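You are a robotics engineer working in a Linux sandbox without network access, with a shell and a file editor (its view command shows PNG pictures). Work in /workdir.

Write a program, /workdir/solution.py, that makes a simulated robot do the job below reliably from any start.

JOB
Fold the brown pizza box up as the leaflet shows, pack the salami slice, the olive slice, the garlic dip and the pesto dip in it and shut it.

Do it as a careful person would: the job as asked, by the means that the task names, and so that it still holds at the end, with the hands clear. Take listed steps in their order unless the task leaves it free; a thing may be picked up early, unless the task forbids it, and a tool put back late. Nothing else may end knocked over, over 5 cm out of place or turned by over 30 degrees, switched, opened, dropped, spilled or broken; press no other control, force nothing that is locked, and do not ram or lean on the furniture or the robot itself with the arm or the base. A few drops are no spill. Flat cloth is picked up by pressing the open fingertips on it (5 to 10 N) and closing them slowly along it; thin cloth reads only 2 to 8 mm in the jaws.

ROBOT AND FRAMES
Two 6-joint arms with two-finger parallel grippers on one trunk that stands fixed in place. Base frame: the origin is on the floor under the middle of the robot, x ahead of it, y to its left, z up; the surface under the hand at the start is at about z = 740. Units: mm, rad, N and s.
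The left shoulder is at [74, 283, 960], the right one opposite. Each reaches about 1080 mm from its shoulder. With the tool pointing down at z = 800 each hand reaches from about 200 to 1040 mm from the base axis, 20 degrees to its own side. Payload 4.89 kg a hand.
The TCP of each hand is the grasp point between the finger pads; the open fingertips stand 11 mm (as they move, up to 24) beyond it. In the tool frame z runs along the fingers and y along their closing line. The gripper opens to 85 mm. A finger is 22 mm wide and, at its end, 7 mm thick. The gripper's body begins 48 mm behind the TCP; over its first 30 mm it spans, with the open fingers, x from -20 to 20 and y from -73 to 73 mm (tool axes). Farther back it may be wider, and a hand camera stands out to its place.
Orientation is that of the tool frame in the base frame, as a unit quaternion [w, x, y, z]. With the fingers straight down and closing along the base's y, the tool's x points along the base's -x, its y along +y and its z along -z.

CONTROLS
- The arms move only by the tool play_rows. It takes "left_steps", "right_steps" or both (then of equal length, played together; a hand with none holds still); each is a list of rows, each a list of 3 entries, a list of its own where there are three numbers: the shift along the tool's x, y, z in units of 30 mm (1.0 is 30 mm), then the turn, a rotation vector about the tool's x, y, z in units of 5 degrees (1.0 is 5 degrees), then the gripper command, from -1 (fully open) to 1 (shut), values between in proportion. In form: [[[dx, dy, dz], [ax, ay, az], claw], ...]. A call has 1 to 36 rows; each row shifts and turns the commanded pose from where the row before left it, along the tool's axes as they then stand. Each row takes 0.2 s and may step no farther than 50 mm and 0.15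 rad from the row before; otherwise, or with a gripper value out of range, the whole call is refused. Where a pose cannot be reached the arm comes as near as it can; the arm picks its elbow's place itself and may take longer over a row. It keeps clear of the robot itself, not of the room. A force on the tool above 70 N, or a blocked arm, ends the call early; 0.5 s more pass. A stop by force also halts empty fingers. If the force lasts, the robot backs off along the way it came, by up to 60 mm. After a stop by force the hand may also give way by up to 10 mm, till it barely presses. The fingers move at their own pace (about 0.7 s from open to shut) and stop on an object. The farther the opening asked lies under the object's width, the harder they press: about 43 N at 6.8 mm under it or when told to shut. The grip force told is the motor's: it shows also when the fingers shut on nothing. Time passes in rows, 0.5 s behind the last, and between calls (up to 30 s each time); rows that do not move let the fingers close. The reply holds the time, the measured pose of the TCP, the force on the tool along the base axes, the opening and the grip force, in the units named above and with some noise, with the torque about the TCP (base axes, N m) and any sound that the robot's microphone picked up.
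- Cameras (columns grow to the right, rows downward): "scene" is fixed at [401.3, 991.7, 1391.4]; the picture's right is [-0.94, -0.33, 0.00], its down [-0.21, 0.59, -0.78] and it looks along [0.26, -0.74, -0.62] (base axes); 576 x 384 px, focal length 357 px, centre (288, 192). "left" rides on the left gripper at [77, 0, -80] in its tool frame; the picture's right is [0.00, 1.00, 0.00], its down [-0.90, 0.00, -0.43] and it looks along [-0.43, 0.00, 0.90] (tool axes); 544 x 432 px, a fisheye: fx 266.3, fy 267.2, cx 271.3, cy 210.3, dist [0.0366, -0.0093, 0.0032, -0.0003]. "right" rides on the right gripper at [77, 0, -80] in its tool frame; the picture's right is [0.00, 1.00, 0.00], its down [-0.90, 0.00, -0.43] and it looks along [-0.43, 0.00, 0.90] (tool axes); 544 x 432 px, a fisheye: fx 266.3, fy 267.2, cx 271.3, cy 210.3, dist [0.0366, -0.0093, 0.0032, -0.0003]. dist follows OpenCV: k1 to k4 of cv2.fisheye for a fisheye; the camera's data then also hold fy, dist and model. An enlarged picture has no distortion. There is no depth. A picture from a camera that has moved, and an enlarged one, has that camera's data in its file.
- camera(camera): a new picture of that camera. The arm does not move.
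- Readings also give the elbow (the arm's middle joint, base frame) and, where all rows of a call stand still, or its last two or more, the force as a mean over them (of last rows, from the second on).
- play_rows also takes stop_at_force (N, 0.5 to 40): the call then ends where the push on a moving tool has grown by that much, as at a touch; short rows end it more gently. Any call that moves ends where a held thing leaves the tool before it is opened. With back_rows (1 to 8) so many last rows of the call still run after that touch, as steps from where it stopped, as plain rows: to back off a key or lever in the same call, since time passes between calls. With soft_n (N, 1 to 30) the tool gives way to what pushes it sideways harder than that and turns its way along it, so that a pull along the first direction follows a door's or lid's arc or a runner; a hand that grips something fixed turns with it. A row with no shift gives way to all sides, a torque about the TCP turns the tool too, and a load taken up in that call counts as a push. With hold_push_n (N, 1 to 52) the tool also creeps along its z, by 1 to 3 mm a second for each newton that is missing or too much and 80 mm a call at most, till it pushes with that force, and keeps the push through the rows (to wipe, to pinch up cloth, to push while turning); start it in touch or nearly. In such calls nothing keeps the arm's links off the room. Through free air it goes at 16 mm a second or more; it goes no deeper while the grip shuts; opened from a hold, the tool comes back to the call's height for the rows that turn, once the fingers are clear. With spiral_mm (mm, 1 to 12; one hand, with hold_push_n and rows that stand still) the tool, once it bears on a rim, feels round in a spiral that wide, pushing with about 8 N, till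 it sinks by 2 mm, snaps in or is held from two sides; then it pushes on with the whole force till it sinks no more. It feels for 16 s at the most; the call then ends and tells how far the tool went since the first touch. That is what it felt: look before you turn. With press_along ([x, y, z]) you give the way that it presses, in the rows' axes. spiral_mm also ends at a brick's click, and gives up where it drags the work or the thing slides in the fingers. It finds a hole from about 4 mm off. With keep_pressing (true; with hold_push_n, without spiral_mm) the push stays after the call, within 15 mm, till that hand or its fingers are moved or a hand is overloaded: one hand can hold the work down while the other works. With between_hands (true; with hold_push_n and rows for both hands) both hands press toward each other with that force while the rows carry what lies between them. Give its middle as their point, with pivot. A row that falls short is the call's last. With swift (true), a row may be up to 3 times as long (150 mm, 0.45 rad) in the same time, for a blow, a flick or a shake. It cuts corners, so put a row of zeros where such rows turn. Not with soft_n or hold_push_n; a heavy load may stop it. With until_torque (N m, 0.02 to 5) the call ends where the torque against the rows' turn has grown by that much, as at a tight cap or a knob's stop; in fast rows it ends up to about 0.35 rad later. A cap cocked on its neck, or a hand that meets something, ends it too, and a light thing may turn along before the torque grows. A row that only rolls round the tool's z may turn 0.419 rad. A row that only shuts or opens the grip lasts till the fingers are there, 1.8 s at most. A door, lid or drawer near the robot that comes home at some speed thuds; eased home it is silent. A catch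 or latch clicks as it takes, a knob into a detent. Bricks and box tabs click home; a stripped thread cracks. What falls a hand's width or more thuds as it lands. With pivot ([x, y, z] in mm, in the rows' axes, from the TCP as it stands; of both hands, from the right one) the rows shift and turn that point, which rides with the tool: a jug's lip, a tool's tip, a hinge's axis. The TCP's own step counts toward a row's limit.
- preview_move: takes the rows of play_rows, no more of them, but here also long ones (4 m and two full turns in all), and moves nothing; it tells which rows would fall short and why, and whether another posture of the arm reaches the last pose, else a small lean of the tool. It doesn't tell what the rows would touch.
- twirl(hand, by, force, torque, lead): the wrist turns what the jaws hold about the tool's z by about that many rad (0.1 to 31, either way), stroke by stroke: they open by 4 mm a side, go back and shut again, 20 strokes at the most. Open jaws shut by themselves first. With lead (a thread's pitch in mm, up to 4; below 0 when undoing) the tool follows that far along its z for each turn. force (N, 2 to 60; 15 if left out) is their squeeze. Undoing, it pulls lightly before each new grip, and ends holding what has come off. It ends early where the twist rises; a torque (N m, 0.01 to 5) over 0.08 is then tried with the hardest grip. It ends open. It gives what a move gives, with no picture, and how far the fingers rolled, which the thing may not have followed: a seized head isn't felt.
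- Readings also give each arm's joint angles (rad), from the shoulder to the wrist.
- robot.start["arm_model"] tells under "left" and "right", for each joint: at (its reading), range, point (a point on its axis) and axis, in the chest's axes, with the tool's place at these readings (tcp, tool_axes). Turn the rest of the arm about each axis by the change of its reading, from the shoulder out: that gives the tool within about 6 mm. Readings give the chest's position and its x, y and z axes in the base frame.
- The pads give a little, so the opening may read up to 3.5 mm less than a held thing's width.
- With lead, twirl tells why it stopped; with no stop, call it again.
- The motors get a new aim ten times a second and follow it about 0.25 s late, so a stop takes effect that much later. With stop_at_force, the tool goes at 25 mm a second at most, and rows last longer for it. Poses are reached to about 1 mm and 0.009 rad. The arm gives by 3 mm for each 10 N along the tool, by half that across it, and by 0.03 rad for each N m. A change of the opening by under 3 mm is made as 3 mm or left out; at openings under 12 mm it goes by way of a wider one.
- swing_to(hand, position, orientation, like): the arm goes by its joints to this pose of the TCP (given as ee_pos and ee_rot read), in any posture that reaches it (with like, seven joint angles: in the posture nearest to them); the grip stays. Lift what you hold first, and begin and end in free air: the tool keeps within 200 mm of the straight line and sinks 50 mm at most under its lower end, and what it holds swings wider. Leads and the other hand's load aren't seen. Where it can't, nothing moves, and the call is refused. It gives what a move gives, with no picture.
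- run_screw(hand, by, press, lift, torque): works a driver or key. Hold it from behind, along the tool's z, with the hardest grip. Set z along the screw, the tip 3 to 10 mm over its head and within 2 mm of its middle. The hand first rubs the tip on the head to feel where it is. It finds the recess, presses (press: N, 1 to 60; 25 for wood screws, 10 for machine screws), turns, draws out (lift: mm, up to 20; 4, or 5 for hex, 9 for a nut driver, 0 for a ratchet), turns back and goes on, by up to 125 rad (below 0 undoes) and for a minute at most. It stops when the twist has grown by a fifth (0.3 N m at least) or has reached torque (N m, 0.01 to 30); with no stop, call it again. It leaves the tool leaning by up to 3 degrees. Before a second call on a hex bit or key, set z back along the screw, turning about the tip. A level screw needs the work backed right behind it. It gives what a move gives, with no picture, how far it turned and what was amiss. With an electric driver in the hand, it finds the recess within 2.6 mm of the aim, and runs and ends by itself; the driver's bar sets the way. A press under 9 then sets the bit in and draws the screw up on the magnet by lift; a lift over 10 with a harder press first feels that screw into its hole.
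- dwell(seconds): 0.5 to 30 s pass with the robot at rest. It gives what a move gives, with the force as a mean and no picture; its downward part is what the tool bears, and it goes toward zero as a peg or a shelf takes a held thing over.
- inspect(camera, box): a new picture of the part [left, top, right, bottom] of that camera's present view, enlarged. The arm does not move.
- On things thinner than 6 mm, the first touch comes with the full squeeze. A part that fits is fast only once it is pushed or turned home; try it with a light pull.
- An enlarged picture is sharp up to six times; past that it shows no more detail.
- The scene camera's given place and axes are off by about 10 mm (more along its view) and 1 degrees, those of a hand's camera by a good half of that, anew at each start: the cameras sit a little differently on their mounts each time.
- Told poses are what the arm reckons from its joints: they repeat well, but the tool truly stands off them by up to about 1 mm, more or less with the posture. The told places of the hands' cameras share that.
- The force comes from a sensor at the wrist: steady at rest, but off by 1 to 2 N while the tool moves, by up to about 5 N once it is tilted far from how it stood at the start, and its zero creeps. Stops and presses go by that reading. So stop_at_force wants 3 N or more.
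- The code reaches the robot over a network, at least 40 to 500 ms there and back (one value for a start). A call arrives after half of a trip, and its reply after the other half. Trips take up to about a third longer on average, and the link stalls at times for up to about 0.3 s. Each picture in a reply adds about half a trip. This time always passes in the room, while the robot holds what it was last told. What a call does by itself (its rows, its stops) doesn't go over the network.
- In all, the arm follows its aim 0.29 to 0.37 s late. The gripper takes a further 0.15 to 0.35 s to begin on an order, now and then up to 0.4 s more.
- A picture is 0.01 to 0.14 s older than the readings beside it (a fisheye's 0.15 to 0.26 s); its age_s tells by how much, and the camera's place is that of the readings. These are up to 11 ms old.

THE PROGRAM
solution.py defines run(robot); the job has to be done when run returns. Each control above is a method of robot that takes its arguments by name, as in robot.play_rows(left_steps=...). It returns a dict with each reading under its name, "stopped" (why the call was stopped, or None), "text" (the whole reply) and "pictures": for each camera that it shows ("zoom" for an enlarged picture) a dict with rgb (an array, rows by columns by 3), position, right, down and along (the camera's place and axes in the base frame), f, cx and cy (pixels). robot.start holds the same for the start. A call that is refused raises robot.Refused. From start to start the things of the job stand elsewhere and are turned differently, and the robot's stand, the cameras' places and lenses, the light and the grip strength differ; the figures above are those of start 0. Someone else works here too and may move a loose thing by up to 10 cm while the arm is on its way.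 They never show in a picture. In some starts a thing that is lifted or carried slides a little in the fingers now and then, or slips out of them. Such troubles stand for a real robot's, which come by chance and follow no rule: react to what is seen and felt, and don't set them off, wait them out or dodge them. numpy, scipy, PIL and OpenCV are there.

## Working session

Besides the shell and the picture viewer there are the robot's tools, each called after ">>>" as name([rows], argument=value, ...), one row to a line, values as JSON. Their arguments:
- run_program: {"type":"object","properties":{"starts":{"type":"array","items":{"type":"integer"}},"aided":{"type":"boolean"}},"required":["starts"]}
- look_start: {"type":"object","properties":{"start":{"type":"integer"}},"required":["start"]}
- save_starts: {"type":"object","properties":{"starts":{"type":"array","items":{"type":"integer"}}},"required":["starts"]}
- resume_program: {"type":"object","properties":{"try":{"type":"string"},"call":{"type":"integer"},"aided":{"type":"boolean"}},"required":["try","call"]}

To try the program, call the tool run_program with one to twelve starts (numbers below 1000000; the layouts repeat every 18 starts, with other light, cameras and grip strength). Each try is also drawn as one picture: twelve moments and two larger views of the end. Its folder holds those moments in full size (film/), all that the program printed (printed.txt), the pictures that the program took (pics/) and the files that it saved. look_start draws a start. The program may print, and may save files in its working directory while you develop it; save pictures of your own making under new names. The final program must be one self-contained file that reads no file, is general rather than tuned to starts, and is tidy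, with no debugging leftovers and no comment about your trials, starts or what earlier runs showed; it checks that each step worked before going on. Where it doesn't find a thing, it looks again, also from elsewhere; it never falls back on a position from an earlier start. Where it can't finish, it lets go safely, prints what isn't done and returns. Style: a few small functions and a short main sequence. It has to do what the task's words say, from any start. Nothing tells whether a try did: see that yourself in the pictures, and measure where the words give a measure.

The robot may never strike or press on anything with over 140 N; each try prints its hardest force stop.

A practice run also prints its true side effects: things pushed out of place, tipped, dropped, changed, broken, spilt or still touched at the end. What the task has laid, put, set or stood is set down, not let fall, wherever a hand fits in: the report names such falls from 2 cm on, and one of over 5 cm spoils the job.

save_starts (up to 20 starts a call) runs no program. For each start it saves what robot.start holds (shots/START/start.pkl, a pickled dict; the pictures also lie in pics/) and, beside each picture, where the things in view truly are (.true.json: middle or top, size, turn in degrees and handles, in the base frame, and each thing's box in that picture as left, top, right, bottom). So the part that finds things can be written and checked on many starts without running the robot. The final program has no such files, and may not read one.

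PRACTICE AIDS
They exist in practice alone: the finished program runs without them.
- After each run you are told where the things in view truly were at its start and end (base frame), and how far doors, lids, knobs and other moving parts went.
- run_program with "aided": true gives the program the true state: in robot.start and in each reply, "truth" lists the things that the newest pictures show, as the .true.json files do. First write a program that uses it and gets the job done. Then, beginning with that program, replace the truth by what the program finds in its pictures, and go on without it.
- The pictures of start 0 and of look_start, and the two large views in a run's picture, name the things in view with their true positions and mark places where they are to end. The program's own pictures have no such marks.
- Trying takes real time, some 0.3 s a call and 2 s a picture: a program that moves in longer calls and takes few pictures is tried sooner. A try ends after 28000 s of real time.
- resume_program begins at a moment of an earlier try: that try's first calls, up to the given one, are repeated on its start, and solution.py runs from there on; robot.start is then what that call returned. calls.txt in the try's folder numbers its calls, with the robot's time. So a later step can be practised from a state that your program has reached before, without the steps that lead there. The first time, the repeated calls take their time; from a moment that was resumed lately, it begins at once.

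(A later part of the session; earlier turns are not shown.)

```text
start 103: the program ran to its end; ended at 773 s after 286 calls; force stops 0; side effects: none; picture: runs/063_start103/film.png
truly, at the start (base frame, mm): brown pizza box middle [695.0, 209.0, 741.0], turned 14.0 degrees; salami slice middle [739.0, -192.0, 760.0], turned -62.0 degrees; brown pizza box inside top [695.0, 211.0, 743.0], turned 14.0 degrees; olive slice middle [811.0, -153.0, 760.0], turned -62.0 degrees; garlic dip middle [868.0, -83.0, 763.0], turned -62.0 degrees; pesto dip middle [936.0, -126.0, 763.0], turned -62.0 degrees; soap valve middle [648.0, -305.0, 752.0], turned -90.0 degrees; bristle head middle [578.0, -375.0, 759.0], turned -90.0 degrees; pump spring middle [678.0, -375.0, 753.0], turned -90.0 degrees; pump piston middle [748.0, -330.0, 754.0], turned -90.0 degrees; brown pizza box left back ear middle [553.0, 299.0, 741.0], turned to 0.0 degrees (shut 90.0, open 0.0); brown pizza box left side middle [582.0, 181.0, 741.0], turned to 0.0 degrees (shut 90.0, open 0.0); brush stand middle [658.0, -490.0, 751.0], turned -90.0 degrees; serving board middle [827.0, -145.0, 745.0], turned -62.0 degrees; brown pizza box back wall middle [666.0, 328.0, 741.0], turned to -0.0 degrees (shut 90.0, open 0.0); brown pizza box left front ear middle [612.0, 62.0, 741.0], turned to -0.0 degrees (shut 90.0, open 0.0)
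truly, at the end (base frame, mm): brown pizza box middle [662.0, 153.0, 741.0], turned 17.0 degrees; salami slice middle [651.0, 115.0, 753.0], turned 17.0 degrees; brown pizza box inside top [662.0, 155.0, 743.0], turned 17.0 degrees; olive slice middle [629.0, 186.0, 753.0], turned 17.0 degrees; garlic dip middle [723.0, 139.0, 756.0], turned -67.0 degrees; pesto dip middle [702.0, 209.0, 756.0], turned -63.0 degrees; brown pizza box wall top middle [690.0, 63.0, 792.0], turned to 87.0 degrees (shut 90.0, open 0.0); brown pizza box lid flap middle [687.0, 71.0, 771.0], turned to 87.1 degrees (shut 90.0, open 0.0); brown pizza box front wall middle [691.0, 60.0, 767.0], turned to 89.4 degrees (shut 90.0, open 0.0); brown pizza box inner wall middle [689.0, 67.0, 767.0], turned to 92.2 degrees (shut 90.0, open 0.0); brown pizza box lid middle [660.0, 160.0, 791.0], turned to 92.5 degrees (shut 90.0, open 0.0); brown pizza box right lid wing middle [744.0, 182.0, 772.0], turned to 93.0 degrees (shut 90.0, open 0.0); brown pizza box right side middle [750.0, 180.0, 767.0], turned to 91.1 degrees (shut 90.0, open 0.0); brown pizza box left lid wing middle [579.0, 131.0, 772.0], turned to 92.8 degrees (shut 90.0, open 0.0); brown pizza box left side middle [575.0, 126.0, 767.0], turned to 90.1 degrees (shut 90.0, open 0.0); serving board middle [827.0, -145.0, 745.0], turned -62.0 degrees
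truly, parts that move: brown pizza box left back ear turns from 90 (shut) to 0 (open) degrees: 0 at the start, -12.1 to 142.6 on the way, 89.5 at the end; brown pizza box left side turns from 90 (shut) to 0 (open) degrees: 0 at the start, 0 to 140.4 on the way, 90.1 at the end; brown pizza box back wall turns from 90 (shut) to 0 (open) degrees: -0 at the start, -0.1 to 90.5 on the way, 87.5 at the end; brown pizza box left front ear turns from 90 (shut) to 0 (open) degrees: -0 at the start, -12.1 to 145.9 on the way, 89.6 at the end; brown pizza box right back ear turns from 90 (shut) to 0 (open) degrees: 0 at the start, -7.4 to 147.7 on the way, 89.5 at the end; brown pizza box lid turns from 90 (shut) to 0 (open) degrees: 0 at the start, -0.5 to 92.5 on the way, 92.5 at the end; brown pizza box right side turns from 90 (shut) to 0 (open) degrees: 0 at the start, 0 to 138.1 on the way, 91.1 at the end; brown pizza box right lid wing turns from 90 (shut) to 0 (open) degrees: 0 at the start, 0 to 156 on the way, 93 at the end

start 104: the program ran to its end; ended at 716 s after 273 calls; force stops 0; side effects: none; picture: runs/063_start104/film.png
truly, at the start (base frame, mm): brown pizza box middle [681.0, 118.0, 741.0], turned 3.0 degrees; salami slice middle [756.0, -167.0, 760.0], turned 175.0 degrees; brown pizza box inside top [681.0, 120.0, 743.0], turned 3.0 degrees; olive slice middle [749.0, -249.0, 760.0], turned 175.0 degrees; garlic dip middle [776.0, -335.0, 763.0], turned 175.0 degrees; pesto dip middle [702.0, -368.0, 763.0], turned 175.0 degrees; soap valve middle [648.0, -405.0, 752.0], turned -90.0 degrees; pump spring middle [678.0, -475.0, 753.0], turned -90.0 degrees; pump piston middle [748.0, -430.0, 754.0], turned -90.0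 degrees; bristle head middle [578.0, -475.0, 759.0], turned -90.0 degrees; serving board middle [747.0, -267.0, 745.0], turned 175.0 degrees; brown pizza box left back ear middle [558.0, 233.0, 741.0], turned to 0.0 degrees (shut 90.0, open 0.0); brush stand middle [658.0, -590.0, 751.0], turned -90.0 degrees; brown pizza box left side middle [564.0, 112.0, 741.0], turned to 0.0 degrees (shut 90.0, open 0.0); brown pizza box back wall middle [675.0, 240.0, 741.0], turned to -0.0 degrees (shut 90.0, open 0.0); leaflet middle [937.0, -590.0, 873.0], turned -90.0 degrees
truly, at the end (base frame, mm): brown pizza box middle [667.0, 155.0, 741.0], turned 17.0 degrees; salami slice middle [651.0, 116.0, 753.0], turned -164.0 degrees; brown pizza box inside top [666.0, 157.0, 743.0], turned 17.0 degrees; olive slice middle [632.0, 188.0, 753.0], turned -164.0 degrees; garlic dip middle [726.0, 139.0, 756.0], turned -176.0 degrees; pesto dip middle [702.0, 210.0, 756.0], turned -174.0 degrees; brown pizza box wall top middle [694.0, 65.0, 792.0], turned to 86.9 degrees (shut 90.0, open 0.0); brown pizza box lid flap middle [691.0, 73.0, 771.0], turned to 87.2 degrees (shut 90.0, open 0.0); brown pizza box front wall middle [694.0, 62.0, 767.0], turned to 89.4 degrees (shut 90.0, open 0.0); brown pizza box inner wall middle [692.0, 69.0, 767.0], turned to 92.3 degrees (shut 90.0, open 0.0); brown pizza box lid middle [665.0, 162.0, 792.0], turned to 92.4 degrees (shut 90.0, open 0.0); brown pizza box right lid wing middle [748.0, 183.0, 772.0], turned to 93.7 degrees (shut 90.0, open 0.0); brown pizza box right side middle [755.0, 181.0, 767.0], turned to 89.2 degrees (shut 90.0, open 0.0); brown pizza box left lid wing middle [583.0, 134.0, 772.0], turned to 93.6 degrees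 (shut 90.0, open 0.0); brown pizza box left side middle [579.0, 129.0, 767.0], turned to 90.0 degrees (shut 90.0, open 0.0); leaflet middle [964.0, 124.0, 885.0], turned -88.0 degrees
truly, parts that move: brown pizza box left back ear turns from 90 (shut) to 0 (open) degrees: 0 at the start, -7.8 to 143.5 on the way, 89.4 at the end; brown pizza box left side turns from 90 (shut) to 0 (open) degrees: 0 at the start, 0 to 138.4 on the way, 90 at the end; brown pizza box back wall turns from 90 (shut) to 0 (open) degrees: -0 at the start, -0 to 90.5 on the way, 87.5 at the end; brown pizza box right back ear turns from 90 (shut) to 0 (open) degrees: 0 at the start, -6.7 to 143.1 on the way, 89.5 at the end; brown pizza box lid turns from 90 (shut) to 0 (open) degrees: 0 at the start, -0.5 to 92.4 on the way, 92.4 at the end; brown pizza box left lid wing turns from 90 (shut) to 0 (open) degrees: 0 at the start, -0.1 to 156.9 on the way, 93.6 at the end; brown pizza box right lid wing turns from 90 (shut) to 0 (open) degrees: 0 at the start, 0 to 157.3 on the way, 93.7 at the end; brown pizza box right side turns from 90 (shut) to 0 (open) degrees: 0 at the start, 0 to 137.8 on the way, 89.2 at the end

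start 105: the program ran to its end; ended at 807 s after 287 calls; force stops 0; side effects: none; picture: runs/063_start105/film.png
truly, at the start (base frame, mm): brown pizza box middle [813.0, 68.0, 741.0], turned 19.0 degrees; salami slice middle [1025.0, -189.0, 760.0], turned 114.0 degrees; brown pizza box inside top [812.0, 70.0, 743.0], turned 19.0 degrees; olive slice middle [950.0, -223.0, 760.0], turned 114.0 degrees; garlic dip middle [889.0, -289.0, 763.0], turned 114.0 degrees; pesto dip middle [824.0, -241.0, 763.0], turned 114.0 degrees; bristle head middle [678.0, -475.0, 759.0], turned -90.0 degrees; brown pizza box left back ear middle [663.0, 144.0, 741.0], turned to 0.0 degrees (shut 90.0, open 0.0); soap valve middle [748.0, -405.0, 752.0], turned -90.0 degrees; pump spring middle [778.0, -475.0, 753.0], turned -90.0 degrees; brown pizza box left lid wing middle [633.0, 261.0, 741.0], turned to 0.0 degrees (shut 90.0, open 0.0); brown pizza box left side middle [702.0, 30.0, 741.0], turned to 0.0 degrees (shut 90.0, open 0.0); brush stand middle [758.0, -590.0, 751.0], turned -90.0 degrees; pump piston middle [848.0, -430.0, 754.0], turned -90.0 degrees; brown pizza box back wall middle [773.0, 183.0, 741.0], turned to -0.0 degrees (shut 90.0, open 0.0); brown pizza box lid middle [735.0, 293.0, 741.0], turned to 0.0 degrees (shut 90.0, open 0.0)
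truly, at the end (base frame, mm): brown pizza box middle [763.0, 133.0, 741.0], turned 21.0 degrees; salami slice middle [751.0, 91.0, 753.0], turned -159.0 degrees; brown pizza box inside top [762.0, 135.0, 743.0], turned 21.0 degrees; olive slice middle [726.0, 161.0, 753.0], turned -159.0 degrees; garlic dip middle [825.0, 119.0, 756.0], turned 126.0 degrees; pesto dip middle [799.0, 189.0, 756.0], turned 122.0 degrees; brown pizza box wall top middle [796.0, 46.0, 792.0], turned to 87.6 degrees (shut 90.0, open 0.0); brown pizza box lid flap middle [793.0, 53.0, 771.0], turned to 87.1 degrees (shut 90.0, open 0.0); brown pizza box front wall middle [797.0, 42.0, 767.0], turned to 89.4 degrees (shut 90.0, open 0.0); brown pizza box inner wall middle [795.0, 49.0, 767.0], turned to 91.6 degrees (shut 90.0, open 0.0); brown pizza box lid middle [761.0, 140.0, 791.0], turned to 92.5 degrees (shut 90.0, open 0.0); brown pizza box right lid wing middle [842.0, 167.0, 772.0], turned to 93.9 degrees (shut 90.0, open 0.0); brown pizza box right side middle [848.0, 165.0, 767.0], turned to 90.6 degrees (shut 90.0, open 0.0); brown pizza box left lid wing middle [681.0, 107.0, 772.0], turned to 93.9 degrees (shut 90.0, open 0.0); brown pizza box left side middle [677.0, 101.0, 767.0], turned to 89.9 degrees (shut 90.0, open 0.0); leaflet middle [1078.0, 127.0, 885.0], turned -90.0 degrees
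truly, parts that move: brown pizza box left back ear turns from 90 (shut) to 0 (open) degrees: 0 at the start, -7.1 to 144.4 on the way, 89.4 at the end; brown pizza box left lid wing turns from 90 (shut) to 0 (open) degrees: 0 at the start, 0 to 157.6 on the way, 93.9 at the end; brown pizza box left side turns from 90 (shut) to 0 (open) degrees: 0 at the start, 0 to 138 on the way, 89.9 at the end; brown pizza box back wall turns from 90 (shut) to 0 (open) degrees: -0 at the start, -0 to 90.5 on the way, 87.5 at the end; brown pizza box lid turns from 90 (shut) to 0 (open) degrees: 0 at the start, -0.5 to 92.5 on the way, 92.5 at the end; brown pizza box right back ear turns from 90 (shut) to 0 (open) degrees: 0 at the start, -4.9 to 145 on the way, 89.5 at the end; brown pizza box right side turns from 90 (shut) to 0 (open) degrees: 0 at the start, 0 to 137 on the way, 90.6 at the end; brown pizza box right lid wing turns from 90 (shut) to 0 (open) degrees: 0 at the start, 0 to 157.5 on the way, 93.9 at the end

start 106: the program ran to its end; ended at 785 s after 279 calls; force stops 0; side effects: none; picture: runs/063_start106/film.png
truly, at the start (base frame, mm): brown pizza box middle [747.0, 289.0, 741.0], turned 4.0 degrees; salami slice middle [700.0, -42.0, 760.0], turned -100.0 degrees; brown pizza box inside top [747.0, 291.0, 743.0], turned 4.0 degrees; olive slice middle [781.0, -56.0, 760.0], turned -100.0 degrees; garlic dip middle [869.0, -36.0, 763.0], turned -100.0 degrees; pesto dip middle [896.0, -112.0, 763.0], turned -100.0 degrees; brown pizza box left side middle [631.0, 281.0, 741.0], turned to 0.0 degrees (shut 90.0, open 0.0); brown pizza box left back ear middle [622.0, 402.0, 741.0], turned to 0.0 degrees (shut 90.0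, open 0.0); brown pizza box left front ear middle [640.0, 159.0, 741.0], turned to -0.0 degrees (shut 90.0, open 0.0); soap valve middle [648.0, -255.0, 752.0], turned -90.0 degrees; bristle head middle [578.0, -325.0, 759.0], turned -90.0 degrees; brown pizza box back wall middle [739.0, 411.0, 741.0], turned to -0.0 degrees (shut 90.0, open 0.0); brown pizza box front wall middle [756.0, 168.0, 741.0], turned to -0.0 degrees (shut 90.0, open 0.0); pump spring middle [678.0, -325.0, 753.0], turned -90.0 degrees; brown pizza box wall top middle [758.0, 139.0, 741.0], turned to -0.0 degrees (shut 90.0, open 0.0); brown pizza box left lid wing middle [624.0, 523.0, 741.0], turned to 0.0 degrees (shut 90.0, open 0.0)
truly, at the end (base frame, mm): brown pizza box middle [662.0, 181.0, 741.0], turned 17.0 degrees; salami slice middle [649.0, 144.0, 753.0], turned -162.0 degrees; brown pizza box inside top [661.0, 182.0, 743.0], turned 17.0 degrees; olive slice middle [624.0, 212.0, 753.0], turned -161.0 degrees; garlic dip middle [721.0, 166.0, 756.0], turned -107.0 degrees; pesto dip middle [697.0, 234.0, 756.0], turned -103.0 degrees; brown pizza box wall top middle [690.0, 91.0, 792.0], turned to 86.8 degrees (shut 90.0, open 0.0); brown pizza box lid flap middle [687.0, 99.0, 772.0], turned to 87.4 degrees (shut 90.0, open 0.0); brown pizza box front wall middle [691.0, 88.0, 767.0], turned to 89.4 degrees (shut 90.0, open 0.0); brown pizza box inner wall middle [688.0, 95.0, 767.0], turned to 92.3 degrees (shut 90.0, open 0.0); brown pizza box lid middle [660.0, 187.0, 792.0], turned to 92.2 degrees (shut 90.0, open 0.0); brown pizza box right lid wing middle [743.0, 210.0, 772.0], turned to 92.8 degrees (shut 90.0, open 0.0); brown pizza box right side middle [749.0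, 208.0, 767.0], turned to 89.6 degrees (shut 90.0, open 0.0); brown pizza box left lid wing middle [579.0, 159.0, 773.0], turned to 95.5 degrees (shut 90.0, open 0.0); serving board middle [798.0, -59.0, 745.0], turned -100.0 degrees; brown pizza box left side middle [574.0, 153.0, 767.0], turned to 90.2 degrees (shut 90.0, open 0.0)
truly, parts that move: brown pizza box left side turns from 90 (shut) to 0 (open) degrees: 0 at the start, 0 to 140 on the way, 90.2 at the end; brown pizza box left back ear turns from 90 (shut) to 0 (open) degrees: 0 at the start, -11.3 to 143.9 on the way, 89.5 at the end; brown pizza box left front ear turns from 90 (shut) to 0 (open) degrees: -0 at the start, -11.3 to 142.6 on the way, 89.6 at the end; brown pizza box back wall turns from 90 (shut) to 0 (open) degrees: -0 at the start, -0.2 to 90.5 on the way, 87.5 at the end; brown pizza box front wall turns from 90 (shut) to 0 (open) degrees: -0 at the start, -0.1 to 90.6 on the way, 89.4 at the end; brown pizza box wall top turns from 90 (shut) to 0 (open) degrees: -0 at the start, -0 to 97 on the way, 86.8 at the end; brown pizza box left lid wing turns from 90 (shut) to 0 (open) degrees: 0 at the start, 0 to 160.2 on the way, 95.5 at the end; brown pizza box right back ear turns from 90 (shut) to 0 (open) degrees: 0 at the start, -9.7 to 143 on the way, 89.4 at the end

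start 107: the program ran to its end; ended at 790 s after 298 calls; force stops 0; side effects: none; picture: runs/063_start107/film.png
truly, at the start (base frame, mm): brown pizza box middle [636.0, 145.0, 741.0], turned -10.0 degrees; salami slice middle [616.0, -226.0, 760.0], turned -75.0 degrees; brown pizza box inside top [636.0, 147.0, 743.0], turned -10.0 degrees; olive slice middle [696.0, -205.0, 760.0], turned -75.0 degrees; garlic dip middle [767.0, -150.0, 763.0], turned -75.0 degrees; pesto dip middle [824.0, -207.0, 763.0], turned -75.0 degrees; brown pizza box back wall middle [658.0, 265.0, 741.0], turned to -0.0 degrees (shut 90.0, open 0.0); brown pizza box right side middle [751.0, 125.0, 741.0], turned to 0.0 degrees (shut 90.0, open 0.0); brown pizza box left side middle [521.0, 166.0, 741.0], turned to 0.0 degrees (shut 90.0, open 0.0); brown pizza box right back ear middle [772.0, 244.0, 741.0], turned to 0.0 degrees (shut 90.0, open 0.0); brown pizza box left back ear middle [543.0, 286.0, 741.0], turned to 0.0 degrees (shut 90.0, open 0.0); brown pizza box front wall middle [614.0, 26.0, 741.0], turned to -0.0 degrees (shut 90.0, open 0.0); leaflet middle [927.0, 120.0, 885.0], turned -90.0 degrees; brown pizza box wall top middle [609.0, -2.0, 741.0], turned to -0.0 degrees (shut 90.0, open 0.0); brown pizza box right front ear middle [729.0, 4.0, 741.0], turned to -0.0 degrees (shut 90.0, open 0.0); brown pizza box left front ear middle [499.0, 46.0, 741.0], turned to -0.0 degrees (shut 90.0, open 0.0)
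truly, at the end (base frame, mm): brown pizza box middle [660.0, 169.0, 741.0], turned 15.0 degrees; salami slice middle [644.0, 131.0, 753.0], turned -165.0 degrees; brown pizza box inside top [660.0, 170.0, 743.0], turned 15.0 degrees; olive slice middle [625.0, 203.0, 753.0], turned -166.0 degrees; garlic dip middle [721.0, 151.0, 756.0], turned -82.0 degrees; pesto dip middle [700.0, 222.0, 756.0], turned -76.0 degrees; brown pizza box wall top middle [684.0, 78.0, 792.0], turned to 86.8 degrees (shut 90.0, open 0.0); brown pizza box lid flap middle [681.0, 86.0, 772.0], turned to 87.4 degrees (shut 90.0, open 0.0); brown pizza box front wall middle [684.0, 75.0, 767.0], turned to 89.4 degrees (shut 90.0, open 0.0); brown pizza box inner wall middle [683.0, 82.0, 767.0], turned to 92.3 degrees (shut 90.0, open 0.0); brown pizza box lid middle [658.0, 176.0, 792.0], turned to 92.2 degrees (shut 90.0, open 0.0); brown pizza box right lid wing middle [743.0, 194.0, 772.0], turned to 90.9 degrees (shut 90.0, open 0.0); brown pizza box right side middle [749.0, 192.0, 767.0], turned to 89.6 degrees (shut 90.0, open 0.0); brown pizza box left lid wing middle [578.0, 151.0, 773.0], turned to 99.5 degrees (shut 90.0, open 0.0); brown pizza box left side middle [572.0, 146.0, 767.0], turned to 90.5 degrees (shut 90.0, open 0.0); leaflet middle [927.0, 120.0, 885.0], turned -90.0 degrees
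truly, parts that move: brown pizza box back wall turns from 90 (shut) to 0 (open) degrees: -0 at the start, -0 to 90.5 on the way, 87.5 at the end; brown pizza box right side turns from 90 (shut) to 0 (open) degrees: 0 at the start, 0 to 138.5 on the way, 89.6 at the end; brown pizza box left side turns from 90 (shut) to 0 (open) degrees: 0 at the start, 0 to 138.7 on the way, 90.5 at the end; brown pizza box right back ear turns from 90 (shut) to 0 (open) degrees: 0 at the start, -8.1 to 143.2 on the way, 89.4 at the end; brown pizza box left back ear turns from 90 (shut) to 0 (open) degrees: 0 at the start, -8.5 to 144.8 on the way, 89.5 at the end; brown pizza box front wall turns from 90 (shut) to 0 (open) degrees: -0 at the start, -0.1 to 90.6 on the way, 89.4 at the end; brown pizza box wall top turns from 90 (shut) to 0 (open) degrees: -0 at the start, -0 to 97.7 on the way, 86.8 at the end; brown pizza box right front ear turns from 90 (shut) to 0 (open) degrees: -0 at the start, -8.1 to 138.4 on the way, 89.6 at the end

start 108: the program ran to its end; ended at 880 s after 319 calls; force stops 0; side effects: none; picture: runs/063_start108/film.png
truly, at the start (base frame, mm): brown pizza box middle [662.0, 275.0, 741.0], turned 18.0 degrees; salami slice middle [921.0, -108.0, 760.0], turned 73.0 degrees; brown pizza box inside top [662.0, 276.0, 743.0], turned 18.0 degrees; olive slice middle [843.0, -83.0, 760.0], turned 73.0 degrees; garlic dip middle [753.0, -92.0, 763.0], turned 73.0 degrees; pesto dip middle [736.0, -13.0, 763.0], turned 73.0 degrees; soap valve middle [598.0, -255.0, 752.0], turned -90.0 degrees; bristle head middle [528.0, -325.0, 759.0], turned -90.0 degrees; pump spring middle [628.0, -325.0, 753.0], turned -90.0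 degrees; pump piston middle [698.0, -280.0, 754.0], turned -90.0 degrees; brown pizza box back wall middle [625.0, 391.0, 741.0], turned to -0.0 degrees (shut 90.0, open 0.0); brown pizza box right back ear middle [737.0, 426.0, 741.0], turned to 0.0 degrees (shut 90.0, open 0.0); brown pizza box left back ear middle [515.0, 355.0, 741.0], turned to 0.0 degrees (shut 90.0, open 0.0); brown pizza box lid middle [590.0, 502.0, 741.0], turned to 0.0 degrees (shut 90.0, open 0.0); brown pizza box right side middle [774.0, 310.0, 741.0], turned to 0.0 degrees (shut 90.0, open 0.0); brown pizza box right lid wing middle [691.0, 537.0, 741.0], turned to 0.0 degrees (shut 90.0, open 0.0)
truly, at the end (base frame, mm): brown pizza box middle [658.0, 183.0, 741.0], turned 15.0 degrees; salami slice middle [643.0, 145.0, 753.0], turned 15.0 degrees; brown pizza box inside top [658.0, 185.0, 743.0], turned 15.0 degrees; olive slice middle [623.0, 217.0, 753.0], turned 15.0 degrees; garlic dip middle [717.0, 164.0, 756.0], turned 88.0 degrees; pesto dip middle [699.0, 237.0, 756.0], turned 56.0 degrees; brown pizza box wall top middle [682.0, 93.0, 792.0], turned to 86.4 degrees (shut 90.0, open 0.0); brown pizza box lid flap middle [679.0, 101.0, 772.0], turned to 87.5 degrees (shut 90.0, open 0.0); brown pizza box front wall middle [682.0, 89.0, 767.0], turned to 89.4 degrees (shut 90.0, open 0.0); brown pizza box inner wall middle [681.0, 96.0, 767.0], turned to 92.8 degrees (shut 90.0, open 0.0); brown pizza box lid middle [656.0, 190.0, 792.0], turned to 92.1 degrees (shut 90.0, open 0.0); brown pizza box right lid wing middle [740.0, 208.0, 773.0], turned to 93.0 degrees (shut 90.0, open 0.0); brown pizza box right side middle [747.0, 206.0, 767.0], turned to 89.6 degrees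 (shut 90.0, open 0.0); brown pizza box left lid wing middle [574.0, 165.0, 773.0], turned to 92.7 degrees (shut 90.0, open 0.0); brown pizza box left side middle [570.0, 160.0, 767.0], turned to 90.3 degrees (shut 90.0, open 0.0); serving board middle [825.0, -78.0, 745.0], turned 73.0 degrees
truly, parts that move: brown pizza box back wall turns from 90 (shut) to 0 (open) degrees: -0 at the start, -0.3 to 90.5 on the way, 87.4 at the end; brown pizza box right back ear turns from 90 (shut) to 0 (open) degrees: 0 at the start, -6.7 to 143.4 on the way, 89.4 at the end; brown pizza box left back ear turns from 90 (shut) to 0 (open) degrees: 0 at the start, -10 to 144.2 on the way, 89.5 at the end; brown pizza box lid turns from 90 (shut) to 0 (open) degrees: 0 at the start, -0.5 to 92.1 on the way, 92.1 at the end; brown pizza box right side turns from 90 (shut) to 0 (open) degrees: 0 at the start, 0 to 137.8 on the way, 89.6 at the end; brown pizza box right lid wing turns from 90 (shut) to 0 (open) degrees: 0 at the start, 0 to 156.2 on the way, 93 at the end; brown pizza box left side turns from 90 (shut) to 0 (open) degrees: 0 at the start, 0 to 139.4 on the way, 90.3 at the end; brown pizza box left lid wing turns from 90 (shut) to 0 (open) degrees: 0 at the start, 0 to 155.7 on the way, 92.7 at the end

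start 109: the program ran to its end; ended at 756 s after 279 calls; force stops 0; side effects: none; picture: runs/063_start109/film.png
truly, at the start (base frame, mm): brown pizza box middle [809.0, 128.0, 741.0], turned 2.0 degrees; salami slice middle [739.0, -165.0, 760.0], turned -96.0 degrees; brown pizza box inside top [809.0, 129.0, 743.0], turned 2.0 degrees; olive slice middle [821.0, -174.0, 760.0], turned -96.0 degrees; garlic dip middle [907.0, -148.0, 763.0], turned -96.0 degrees; pesto dip middle [939.0, -222.0, 763.0], turned -96.0 degrees; brown pizza box left back ear middle [689.0, 245.0, 741.0], turned to 0.0 degrees (shut 90.0, open 0.0); brown pizza box left lid wing middle [695.0, 366.0, 741.0], turned to 0.0 degrees (shut 90.0, open 0.0); brown pizza box left side middle [693.0, 124.0, 741.0], turned to 0.0 degrees (shut 90.0, open 0.0); brown pizza box back wall middle [805.0, 249.0, 741.0], turned to -0.0 degrees (shut 90.0, open 0.0); brown pizza box lid middle [802.0, 366.0, 741.0], turned to 0.0 degrees (shut 90.0, open 0.0); bristle head middle [678.0, -475.0, 759.0], turned -90.0 degrees; soap valve middle [748.0, -405.0, 752.0], turned -90.0 degrees; brown pizza box lid flap middle [798.0, 478.0, 741.0], turned to 0.0 degrees (shut 90.0, open 0.0); brown pizza box left front ear middle [697.0, 1.0, 741.0], turned to -0.0 degrees (shut 90.0, open 0.0); brown pizza box right back ear middle [922.0, 252.0, 741.0], turned to 0.0 degrees (shut 90.0, open 0.0)
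truly, at the end (base frame, mm): brown pizza box middle [763.0, 134.0, 741.0], turned 21.0 degrees; salami slice middle [753.0, 95.0, 753.0], turned -159.0 degrees; brown pizza box inside top [763.0, 136.0, 743.0], turned 21.0 degrees; olive slice middle [726.0, 164.0, 753.0], turned -159.0 degrees; garlic dip middle [824.0, 124.0, 756.0], turned -93.0 degrees; pesto dip middle [797.0, 192.0, 756.0], turned -87.0 degrees; brown pizza box wall top middle [796.0, 47.0, 792.0], turned to 86.7 degrees (shut 90.0, open 0.0); brown pizza box lid flap middle [793.0, 55.0, 772.0], turned to 87.4 degrees (shut 90.0, open 0.0); brown pizza box front wall middle [798.0, 44.0, 767.0], turned to 89.4 degrees (shut 90.0, open 0.0); brown pizza box inner wall middle [795.0, 50.0, 767.0], turned to 92.5 degrees (shut 90.0, open 0.0); brown pizza box lid middle [761.0, 141.0, 792.0], turned to 92.2 degrees (shut 90.0, open 0.0); brown pizza box right lid wing middle [842.0, 168.0, 772.0], turned to 95.2 degrees (shut 90.0, open 0.0); brown pizza box right side middle [849.0, 167.0, 767.0], turned to 89.2 degrees (shut 90.0, open 0.0); brown pizza box left lid wing middle [683.0, 108.0, 772.0], turned to 95.9 degrees (shut 90.0, open 0.0); brown pizza box left side middle [678.0, 102.0, 767.0], turned to 89.8 degrees (shut 90.0, open 0.0); serving board middle [839.0, -176.0, 745.0], turned -96.0 degrees
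truly, parts that move: brown pizza box left back ear turns from 90 (shut) to 0 (open) degrees: 0 at the start, -7.6 to 143.9 on the way, 89.4 at the end; brown pizza box left lid wing turns from 90 (shut) to 0 (open) degrees: 0 at the start, -0.1 to 160.7 on the way, 95.9 at the end; brown pizza box left side turns from 90 (shut) to 0 (open) degrees: 0 at the start, 0 to 138.2 on the way, 89.8 at the end; brown pizza box back wall turns from 90 (shut) to 0 (open) degrees: -0 at the start, -0 to 90.5 on the way, 87.5 at the end; brown pizza box lid turns from 90 (shut) to 0 (open) degrees: 0 at the start, -0.5 to 92.2 on the way, 92.2 at the end; brown pizza box lid flap turns from 90 (shut) to 0 (open) degrees: 0 at the start, 0 to 112.3 on the way, 87.4 at the end; brown pizza box left front ear turns from 90 (shut) to 0 (open) degrees: -0 at the start, -7.6 to 143.7 on the way, 89.6 at the end; brown pizza box right back ear turns from 90 (shut) to 0 (open) degrees: 0 at the start, -4.8 to 143.3 on the way, 89.5 at the end

start 110: the program ran to its end; ended at 768 s after 285 calls; force stops 0; side effects: none; picture: runs/063_start110/film.png
truly, at the start (base frame, mm): brown pizza box middle [755.0, 115.0, 741.0], turned -9.0 degrees; salami slice middle [907.0, -225.0, 760.0], turned 86.0 degrees; brown pizza box inside top [755.0, 117.0, 743.0], turned -9.0 degrees; olive slice middle [825.0, -219.0, 760.0], turned 86.0 degrees; garlic dip middle [740.0, -248.0, 763.0], turned 86.0 degrees; pesto dip middle [705.0, -175.0, 763.0], turned 86.0 degrees; brown pizza box left back ear middle [659.0, 253.0, 741.0], turned to 0.0 degrees (shut 90.0, open 0.0); brown pizza box left side middle [639.0, 134.0, 741.0], turned to 0.0 degrees (shut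 90.0, open 0.0); soap valve middle [698.0, -405.0, 752.0], turned -90.0 degrees; serving board middle [808.0, -217.0, 745.0], turned 86.0 degrees; brown pizza box left lid wing middle [688.0, 370.0, 741.0], turned to 0.0 degrees (shut 90.0, open 0.0); brown pizza box back wall middle [774.0, 235.0, 741.0], turned to -0.0 degrees (shut 90.0, open 0.0); bristle head middle [628.0, -475.0, 759.0], turned -90.0 degrees; pump piston middle [798.0, -430.0, 754.0], turned -90.0 degrees; pump spring middle [728.0, -475.0, 753.0], turned -90.0 degrees; brown pizza box left front ear middle [620.0, 13.0, 741.0], turned to -0.0 degrees (shut 90.0, open 0.0)
truly, at the end (base frame, mm): brown pizza box middle [717.0, 143.0, 741.0], turned 19.0 degrees; salami slice middle [706.0, 104.0, 753.0], turned 19.0 degrees; brown pizza box inside top [716.0, 145.0, 743.0], turned 19.0 degrees; olive slice middle [681.0, 175.0, 753.0], turned 19.0 degrees; garlic dip middle [779.0, 128.0, 756.0], turned 90.0 degrees; pesto dip middle [753.0, 200.0, 756.0], turned 84.0 degrees; brown pizza box wall top middle [747.0, 54.0, 792.0], turned to 87.2 degrees (shut 90.0, open 0.0); brown pizza box lid flap middle [744.0, 62.0, 773.0], turned to 87.5 degrees (shut 90.0, open 0.0); brown pizza box front wall middle [748.0, 51.0, 767.0], turned to 89.4 degrees (shut 90.0, open 0.0); brown pizza box inner wall middle [746.0, 58.0, 767.0], turned to 92.0 degrees (shut 90.0, open 0.0); brown pizza box lid middle [715.0, 150.0, 792.0], turned to 92.0 degrees (shut 90.0, open 0.0); brown pizza box right lid wing middle [799.0, 175.0, 773.0], turned to 87.8 degrees (shut 90.0, open 0.0); brown pizza box right side middle [804.0, 172.0, 767.0], turned to 89.5 degrees (shut 90.0, open 0.0); brown pizza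 box left lid wing middle [634.0, 119.0, 773.0], turned to 92.4 degrees (shut 90.0, open 0.0); brown pizza box left side middle [630.0, 114.0, 767.0], turned to 90.5 degrees (shut 90.0, open 0.0); brown pizza box back wall middle [685.0, 235.0, 767.0], turned to 87.4 degrees (shut 90.0, open 0.0)
truly, parts that move: brown pizza box left back ear turns from 90 (shut) to 0 (open) degrees: 0 at the start, -8.7 to 144.9 on the way, 89.5 at the end; brown pizza box left side turns from 90 (shut) to 0 (open) degrees: 0 at the start, 0 to 138.8 on the way, 90.5 at the end; brown pizza box left lid wing turns from 90 (shut) to 0 (open) degrees: 0 at the start, 0 to 155.5 on the way, 92.4 at the end; brown pizza box back wall turns from 90 (shut) to 0 (open) degrees: -0 at the start, -0 to 90.5 on the way, 87.4 at the end; brown pizza box left front ear turns from 90 (shut) to 0 (open) degrees: -0 at the start, -8.7 to 140.7 on the way, 89.6 at the end; brown pizza box right back ear turns from 90 (shut) to 0 (open) degrees: 0 at the start, -10 to 142.8 on the way, 89.4 at the end; brown pizza box lid turns from 90 (shut) to 0 (open) degrees: 0 at the start, -0.5 to 92 on the way, 92 at the end; brown pizza box right side turns from 90 (shut) to 0 (open) degrees: 0 at the start, 0 to 139.4 on the way, 89.5 at the end

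start 111: the program ran to its end; ended at 773 s after 279 calls; force stops 0; side effects: none; picture: runs/063_start111/film.png
truly, at the start (base frame, mm): brown pizza box middle [716.0, 198.0, 741.0], turned 0.0 degrees; salami slice middle [622.0, -218.0, 760.0], turned -64.0 degrees; brown pizza box inside top [716.0, 200.0, 743.0], turned 0.0 degrees; olive slice middle [696.0, -182.0, 760.0], turned -64.0 degrees; garlic dip middle [755.0, -114.0, 763.0], turned -64.0 degrees; pesto dip middle [822.0, -159.0, 763.0], turned -64.0 degrees; soap valve middle [648.0, -355.0, 752.0], turned -90.0 degrees; brown pizza box back wall middle [716.0, 320.0, 741.0], turned to -0.0 degrees (shut 90.0, open 0.0); bristle head middle [578.0, -425.0, 759.0], turned -90.0 degrees; brown pizza box left back ear middle [599.0, 319.0, 741.0], turned to 0.0 degrees (shut 90.0, open 0.0); serving board middle [712.0, -174.0, 745.0], turned -64.0 degrees; pump spring middle [678.0, -425.0, 753.0], turned -90.0 degrees; pump piston middle [748.0, -380.0, 754.0], turned -90.0 degrees; brown pizza box left side middle [599.0, 198.0, 741.0], turned to 0.0 degrees (shut 90.0, open 0.0); brown pizza box lid middle [715.0, 437.0, 741.0], turned to 0.0 degrees (shut 90.0, open 0.0); brown pizza box right back ear middle [832.0, 320.0, 741.0], turned to 0.0 degrees (shut 90.0, open 0.0)
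truly, at the end (base frame, mm): brown pizza box middle [663.0, 159.0, 741.0], turned 17.0 degrees; salami slice middle [650.0, 121.0, 753.0], turned 17.0 degrees; brown pizza box inside top [663.0, 160.0, 743.0], turned 17.0 degrees; olive slice middle [627.0, 191.0, 753.0], turned 17.0 degrees; garlic dip middle [721.0, 143.0, 756.0], turned -71.0 degrees; pesto dip middle [701.0, 214.0, 756.0], turned -65.0 degrees; brown pizza box wall top middle [690.0, 69.0, 792.0], turned to 87.3 degrees (shut 90.0, open 0.0); brown pizza box lid flap middle [688.0, 77.0, 771.0], turned to 87.3 degrees (shut 90.0, open 0.0); brown pizza box front wall middle [691.0, 66.0, 767.0], turned to 89.4 degrees (shut 90.0, open 0.0); brown pizza box inner wall middle [689.0, 73.0, 767.0], turned to 91.9 degrees (shut 90.0, open 0.0); brown pizza box lid middle [661.0, 166.0, 792.0], turned to 92.3 degrees (shut 90.0, open 0.0); brown pizza box right lid wing middle [744.0, 187.0, 772.0], turned to 93.5 degrees (shut 90.0, open 0.0); brown pizza box right side middle [751.0, 185.0, 767.0], turned to 89.2 degrees (shut 90.0, open 0.0); brown pizza box left lid wing middle [580.0, 137.0, 772.0], turned to 93.5 degrees (shut 90.0, open 0.0); brown pizza box left side middle [576.0, 132.0, 767.0], turned to 90.6 degrees (shut 90.0, open 0.0); serving board middle [712.0, -174.0, 745.0], turned -64.0 degrees
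truly, parts that move: brown pizza box back wall turns from 90 (shut) to 0 (open) degrees: -0 at the start, -0.1 to 90.5 on the way, 87.5 at the end; brown pizza box left back ear turns from 90 (shut) to 0 (open) degrees: 0 at the start, -10.5 to 144.2 on the way, 89.5 at the end; brown pizza box left side turns from 90 (shut) to 0 (open) degrees: 0 at the start, 0 to 139.6 on the way, 90.6 at the end; brown pizza box lid turns from 90 (shut) to 0 (open) degrees: 0 at the start, -0.6 to 92.3 on the way, 92.3 at the end; brown pizza box right back ear turns from 90 (shut) to 0 (open) degrees: 0 at the start, -6.1 to 144 on the way, 89.4 at the end; brown pizza box left lid wing turns from 90 (shut) to 0 (open) degrees: 0 at the start, 0 to 156.9 on the way, 93.5 at the end; brown pizza box right lid wing turns from 90 (shut) to 0 (open) degrees: 0 at the start, 0 to 157.1 on the way, 93.5 at the end; brown pizza box lid flap turns from 90 (shut) to 0 (open) degrees: 0 at the start, 0 to 112.2 on the way, 87.3 at the end
```

```bash
cd /workdir && for d in runs/063_start1*; do echo "$d: $(cat $d/printed.txt | head -3)"; done; ls runs/063_start107; cp solution.py old/solution_063_12of12.py; mkdir -p old/src_ctx7 && cp src/*.py old/src_ctx7/; grep -E " (ATTEMPT|FIT|T) " runs/062_start37/log.txt | cut -c1-220 | head -70
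```

```text
runs/063_start100: 
runs/063_start101: 
runs/063_start102: 
runs/063_start103: 
runs/063_start104: 
runs/063_start105: 
runs/063_start106: 
runs/063_start107: 
runs/063_start108: 
runs/063_start109: 
runs/063_start110: 
runs/063_start111: 
calls.txt
film
film.png
pics
printed.txt
solution.py
4 T (809.1 127.7 1.8) 
6 T (809.1 127.7 1.8) 
8 T (809.2 127.7 1.7) 
15 T (764.1 137.4 -1.2) 
15 FIT - True 549 err (-0.8 0.6 0.1) dev () [553, 548, 549]
22 T (757.0 138.8 -0.6) 
22 FIT - True 524 err (-0.7 0.6 0.2) dev () [523, 524, 524]
27 T (756.9 138.6 -0.5) 
29 T (756.9 138.6 -0.5) 
31 T (757.0 138.7 -0.5) 
36 T (757.2 139.1 -0.6) 
36 FIT - True 463 err (-0.6 0.4 0.2) dev () [464, 463, 462]
36 ATTEMPT fold_side (-1,) bad
45 T (760.6 139.3 -0.8) LS=40
45 FIT near side True 420 err (-1.0 0.2 0.0) dev (-40.1) [420, 417, 368, 212, 217, 209]
47 T (760.6 139.3 -0.8) LS=40
47 FIT near side True 400 err (-1.1 0.3 0.1) dev (-40.0) [400, 400, 208, 172, 171, 172]
49 T (760.6 139.3 -0.8) LS=40
49 FIT near side True 429 err (-0.3 0.3 0.1) dev (-41.7) [425, 429, 335, 214, 205, 213]
49 ATTEMPT fold_side (-1,) good
56 T (761.2 139.1 -0.6) LS=83
56 FIT near side True 379 err (-0.7 0.9 -0.1) dev (2.2) [373, 189, 200, 378, 379, 378]
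56 ATTEMPT fold_side (1,) bad
65 T (760.4 139.5 -0.3) LS=83 RS=39
65 FIT far side True 450 err (-0.4 0.1 0.0) dev (-48.5) [447, 450, 406, -3, 280, 287]
67 T (760.4 139.5 -0.3) LS=83 RS=39
67 FIT far side True 422 err (-0.5 0.5 -0.0) dev (-46.3) [419, 422, 348, 336, 312, 336]
69 T (760.4 139.5 -0.3) LS=83 RS=39
69 FIT far side True 476 err (-0.5 0.4 -0.0) dev (-48.7) [475, 476, 415, 265, 265, 269]
69 ATTEMPT fold_side (1,) good
76 T (760.6 139.7 -0.3) LS=83 RS=82
76 FIT far side True 374 err (-0.6 0.6 -0.0) dev (0.2) [363, 353, 194, 378, 374, 372]
88 T (760.7 139.5 -0.4) LS=83 RS=82
88 FIT - True 316 err (-1.4 -0.9 0.2) dev () [315, 315, 316]
88 ATTEMPT fold_ear ('right', -1, -1) bad
94 T (761.6 139.8 -0.2) LFE=45 LS=84 RS=82
94 FIT near front ear True 283 err (-1.5 -0.7 0.2) dev (0.0) [287, 265, 246, 283, 283, 283]
94 ATTEMPT fold_ear ('right', 1, -1) bad
100 T (761.7 140.0 -0.4) LFE=45 LS=84 RFE=40 RS=81
100 FIT far front ear True 251 err (-1.2 -1.4 0.4) dev (0.0) [261, 253, 233, 251, 251, 250]
116 T (762.8 140.1 -0.6) FW=90 IW=102 LFE=90 LS=90 RFE=90 RS=89 WT=77
116 FIT inner wall True 173 err (-1.5 -0.3 0.4) dev (0.0 0.0 0.0) [28, -3, -41, 172, 172, 173]
123 T (763.2 140.3 -0.6) FW=89 IW=90 LFE=90 LS=89 RFE=90 RS=89 WT=89
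123 FIT inner wall True 203 err (-1.8 -0.5 0.2) dev (0.0 0.0 0.0) [202, 202, 202, 202, 202, 203]
128 T (762.9 140.5 -0.5) FW=89 IW=90 LFE=90 RFE=90 RS=89 WT=89
128 FIT - True 459 err (-0.8 0.2 0.0) dev () [459, 459, 459]
137 T (757.0 137.1 19.9) FW=89 IW=91 LFE=90 LS=89 RFE=90 RS=89 WT=88
137 FIT - True 450 err (-0.7 0.5 -0.0) dev () [451, 450, 450]
142 T (757.2 137.1 19.7) FW=89 IW=91 LFE=90 LS=89 RFE=90 RS=89 WT=88
142 FIT - True 324 err (-1.1 0.3 0.1) dev () [324, 324, 322]
142 ATTEMPT fold_ear ('left', -1, 1) bad
148 T (757.8 137.1 19.7) FW=89 IW=91 LBE=45 LFE=90 LS=91 RFE=90 RS=89 WT=88
148 FIT near back ear True 326 err (-0.6 0.7 0.3) dev (0.0) [324, 326, 291, 326, 326, 326]
148 ATTEMPT fold_ear ('left', 1, 1) bad
154 T (758.0 137.1 19.9) FW=89 IW=91 LBE=45 LFE=90 LS=91 RBE=45 RFE=90 RS=91 WT=88
154 FIT far back ear True 266 err (-0.1 1.1 0.2) dev (0.0) [263, 229, 223, 262, 262, 266]
160 T (758.8 137.1 19.7) FW=89 IW=91 LBE=45 LFE=90 LS=91 RBE=45 RFE=90 RS=91 WT=88
160 FIT back wall True 302 err (-0.3 0.4 0.4) dev (10.6 -33.6) [232, 295, 302, -193, -294, -291]
162 T (758.8 137.1 19.7) FW=89 IW=91 LBE=45 LFE=90 LS=91 RBE=45 RFE=90 RS=91 WT=88
162 FIT back wall True 370 err (-1.3 0.4 0.3) dev (11.1 -34.1) [256, 359, 370, 215, 244, 217]
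164 T (759.0 137.1 19.9) FW=89 IW=91 LBE=45 LFE=90 LS=91 RBE=45 RFE=90 RS=91 WT=88
164 FIT back wall True 381 err (-1.0 0.6 0.2) dev (9.7 -32.8) [341, 375, 381, 273, 270, 270]
170 T (759.0 137.1 19.9) FW=89 IW=91 LBE=45 LFE=90 LS=90 RBE=45 RFE=90 RS=90 WT=88
170 FIT back wall True 307 err (-0.7 0.9 0.3) dev (13.8 -35.6) [288, 301, 307, 151, -202, -207]
172 T (759.0 137.1 19.9) FW=89 IW=91 LBE=45 LFE=90 LS=90 RBE=45 RFE=90 RS=90 WT=88
172 FIT back wall True 371 err (-1.1 0.8 0.2) dev (13.3 -35.2) [283, 362, 371, 235, 234, 239]
174 T (759.0 137.3 20.0) FW=89 IW=91 LBE=45 LFE=90 LS=90 RBE=45 RFE=90 RS=90 WT=88
174 FIT back wall True 364 err (-0.2 0.6 0.1) dev (9.1 -31.9) [359, 364, 364, 269, 265, 270]
180 T (760.0 137.5 20.1) FW=89 IW=91 LBE=45 LFE=90 LS=90 RBE=45 RFE=90 RS=90 WT=88
180 FIT back wall True 291 err (-1.4 0.3 0.1) dev (10.9 -33.1) [283, 291, 291, -157, -203, -203]
```

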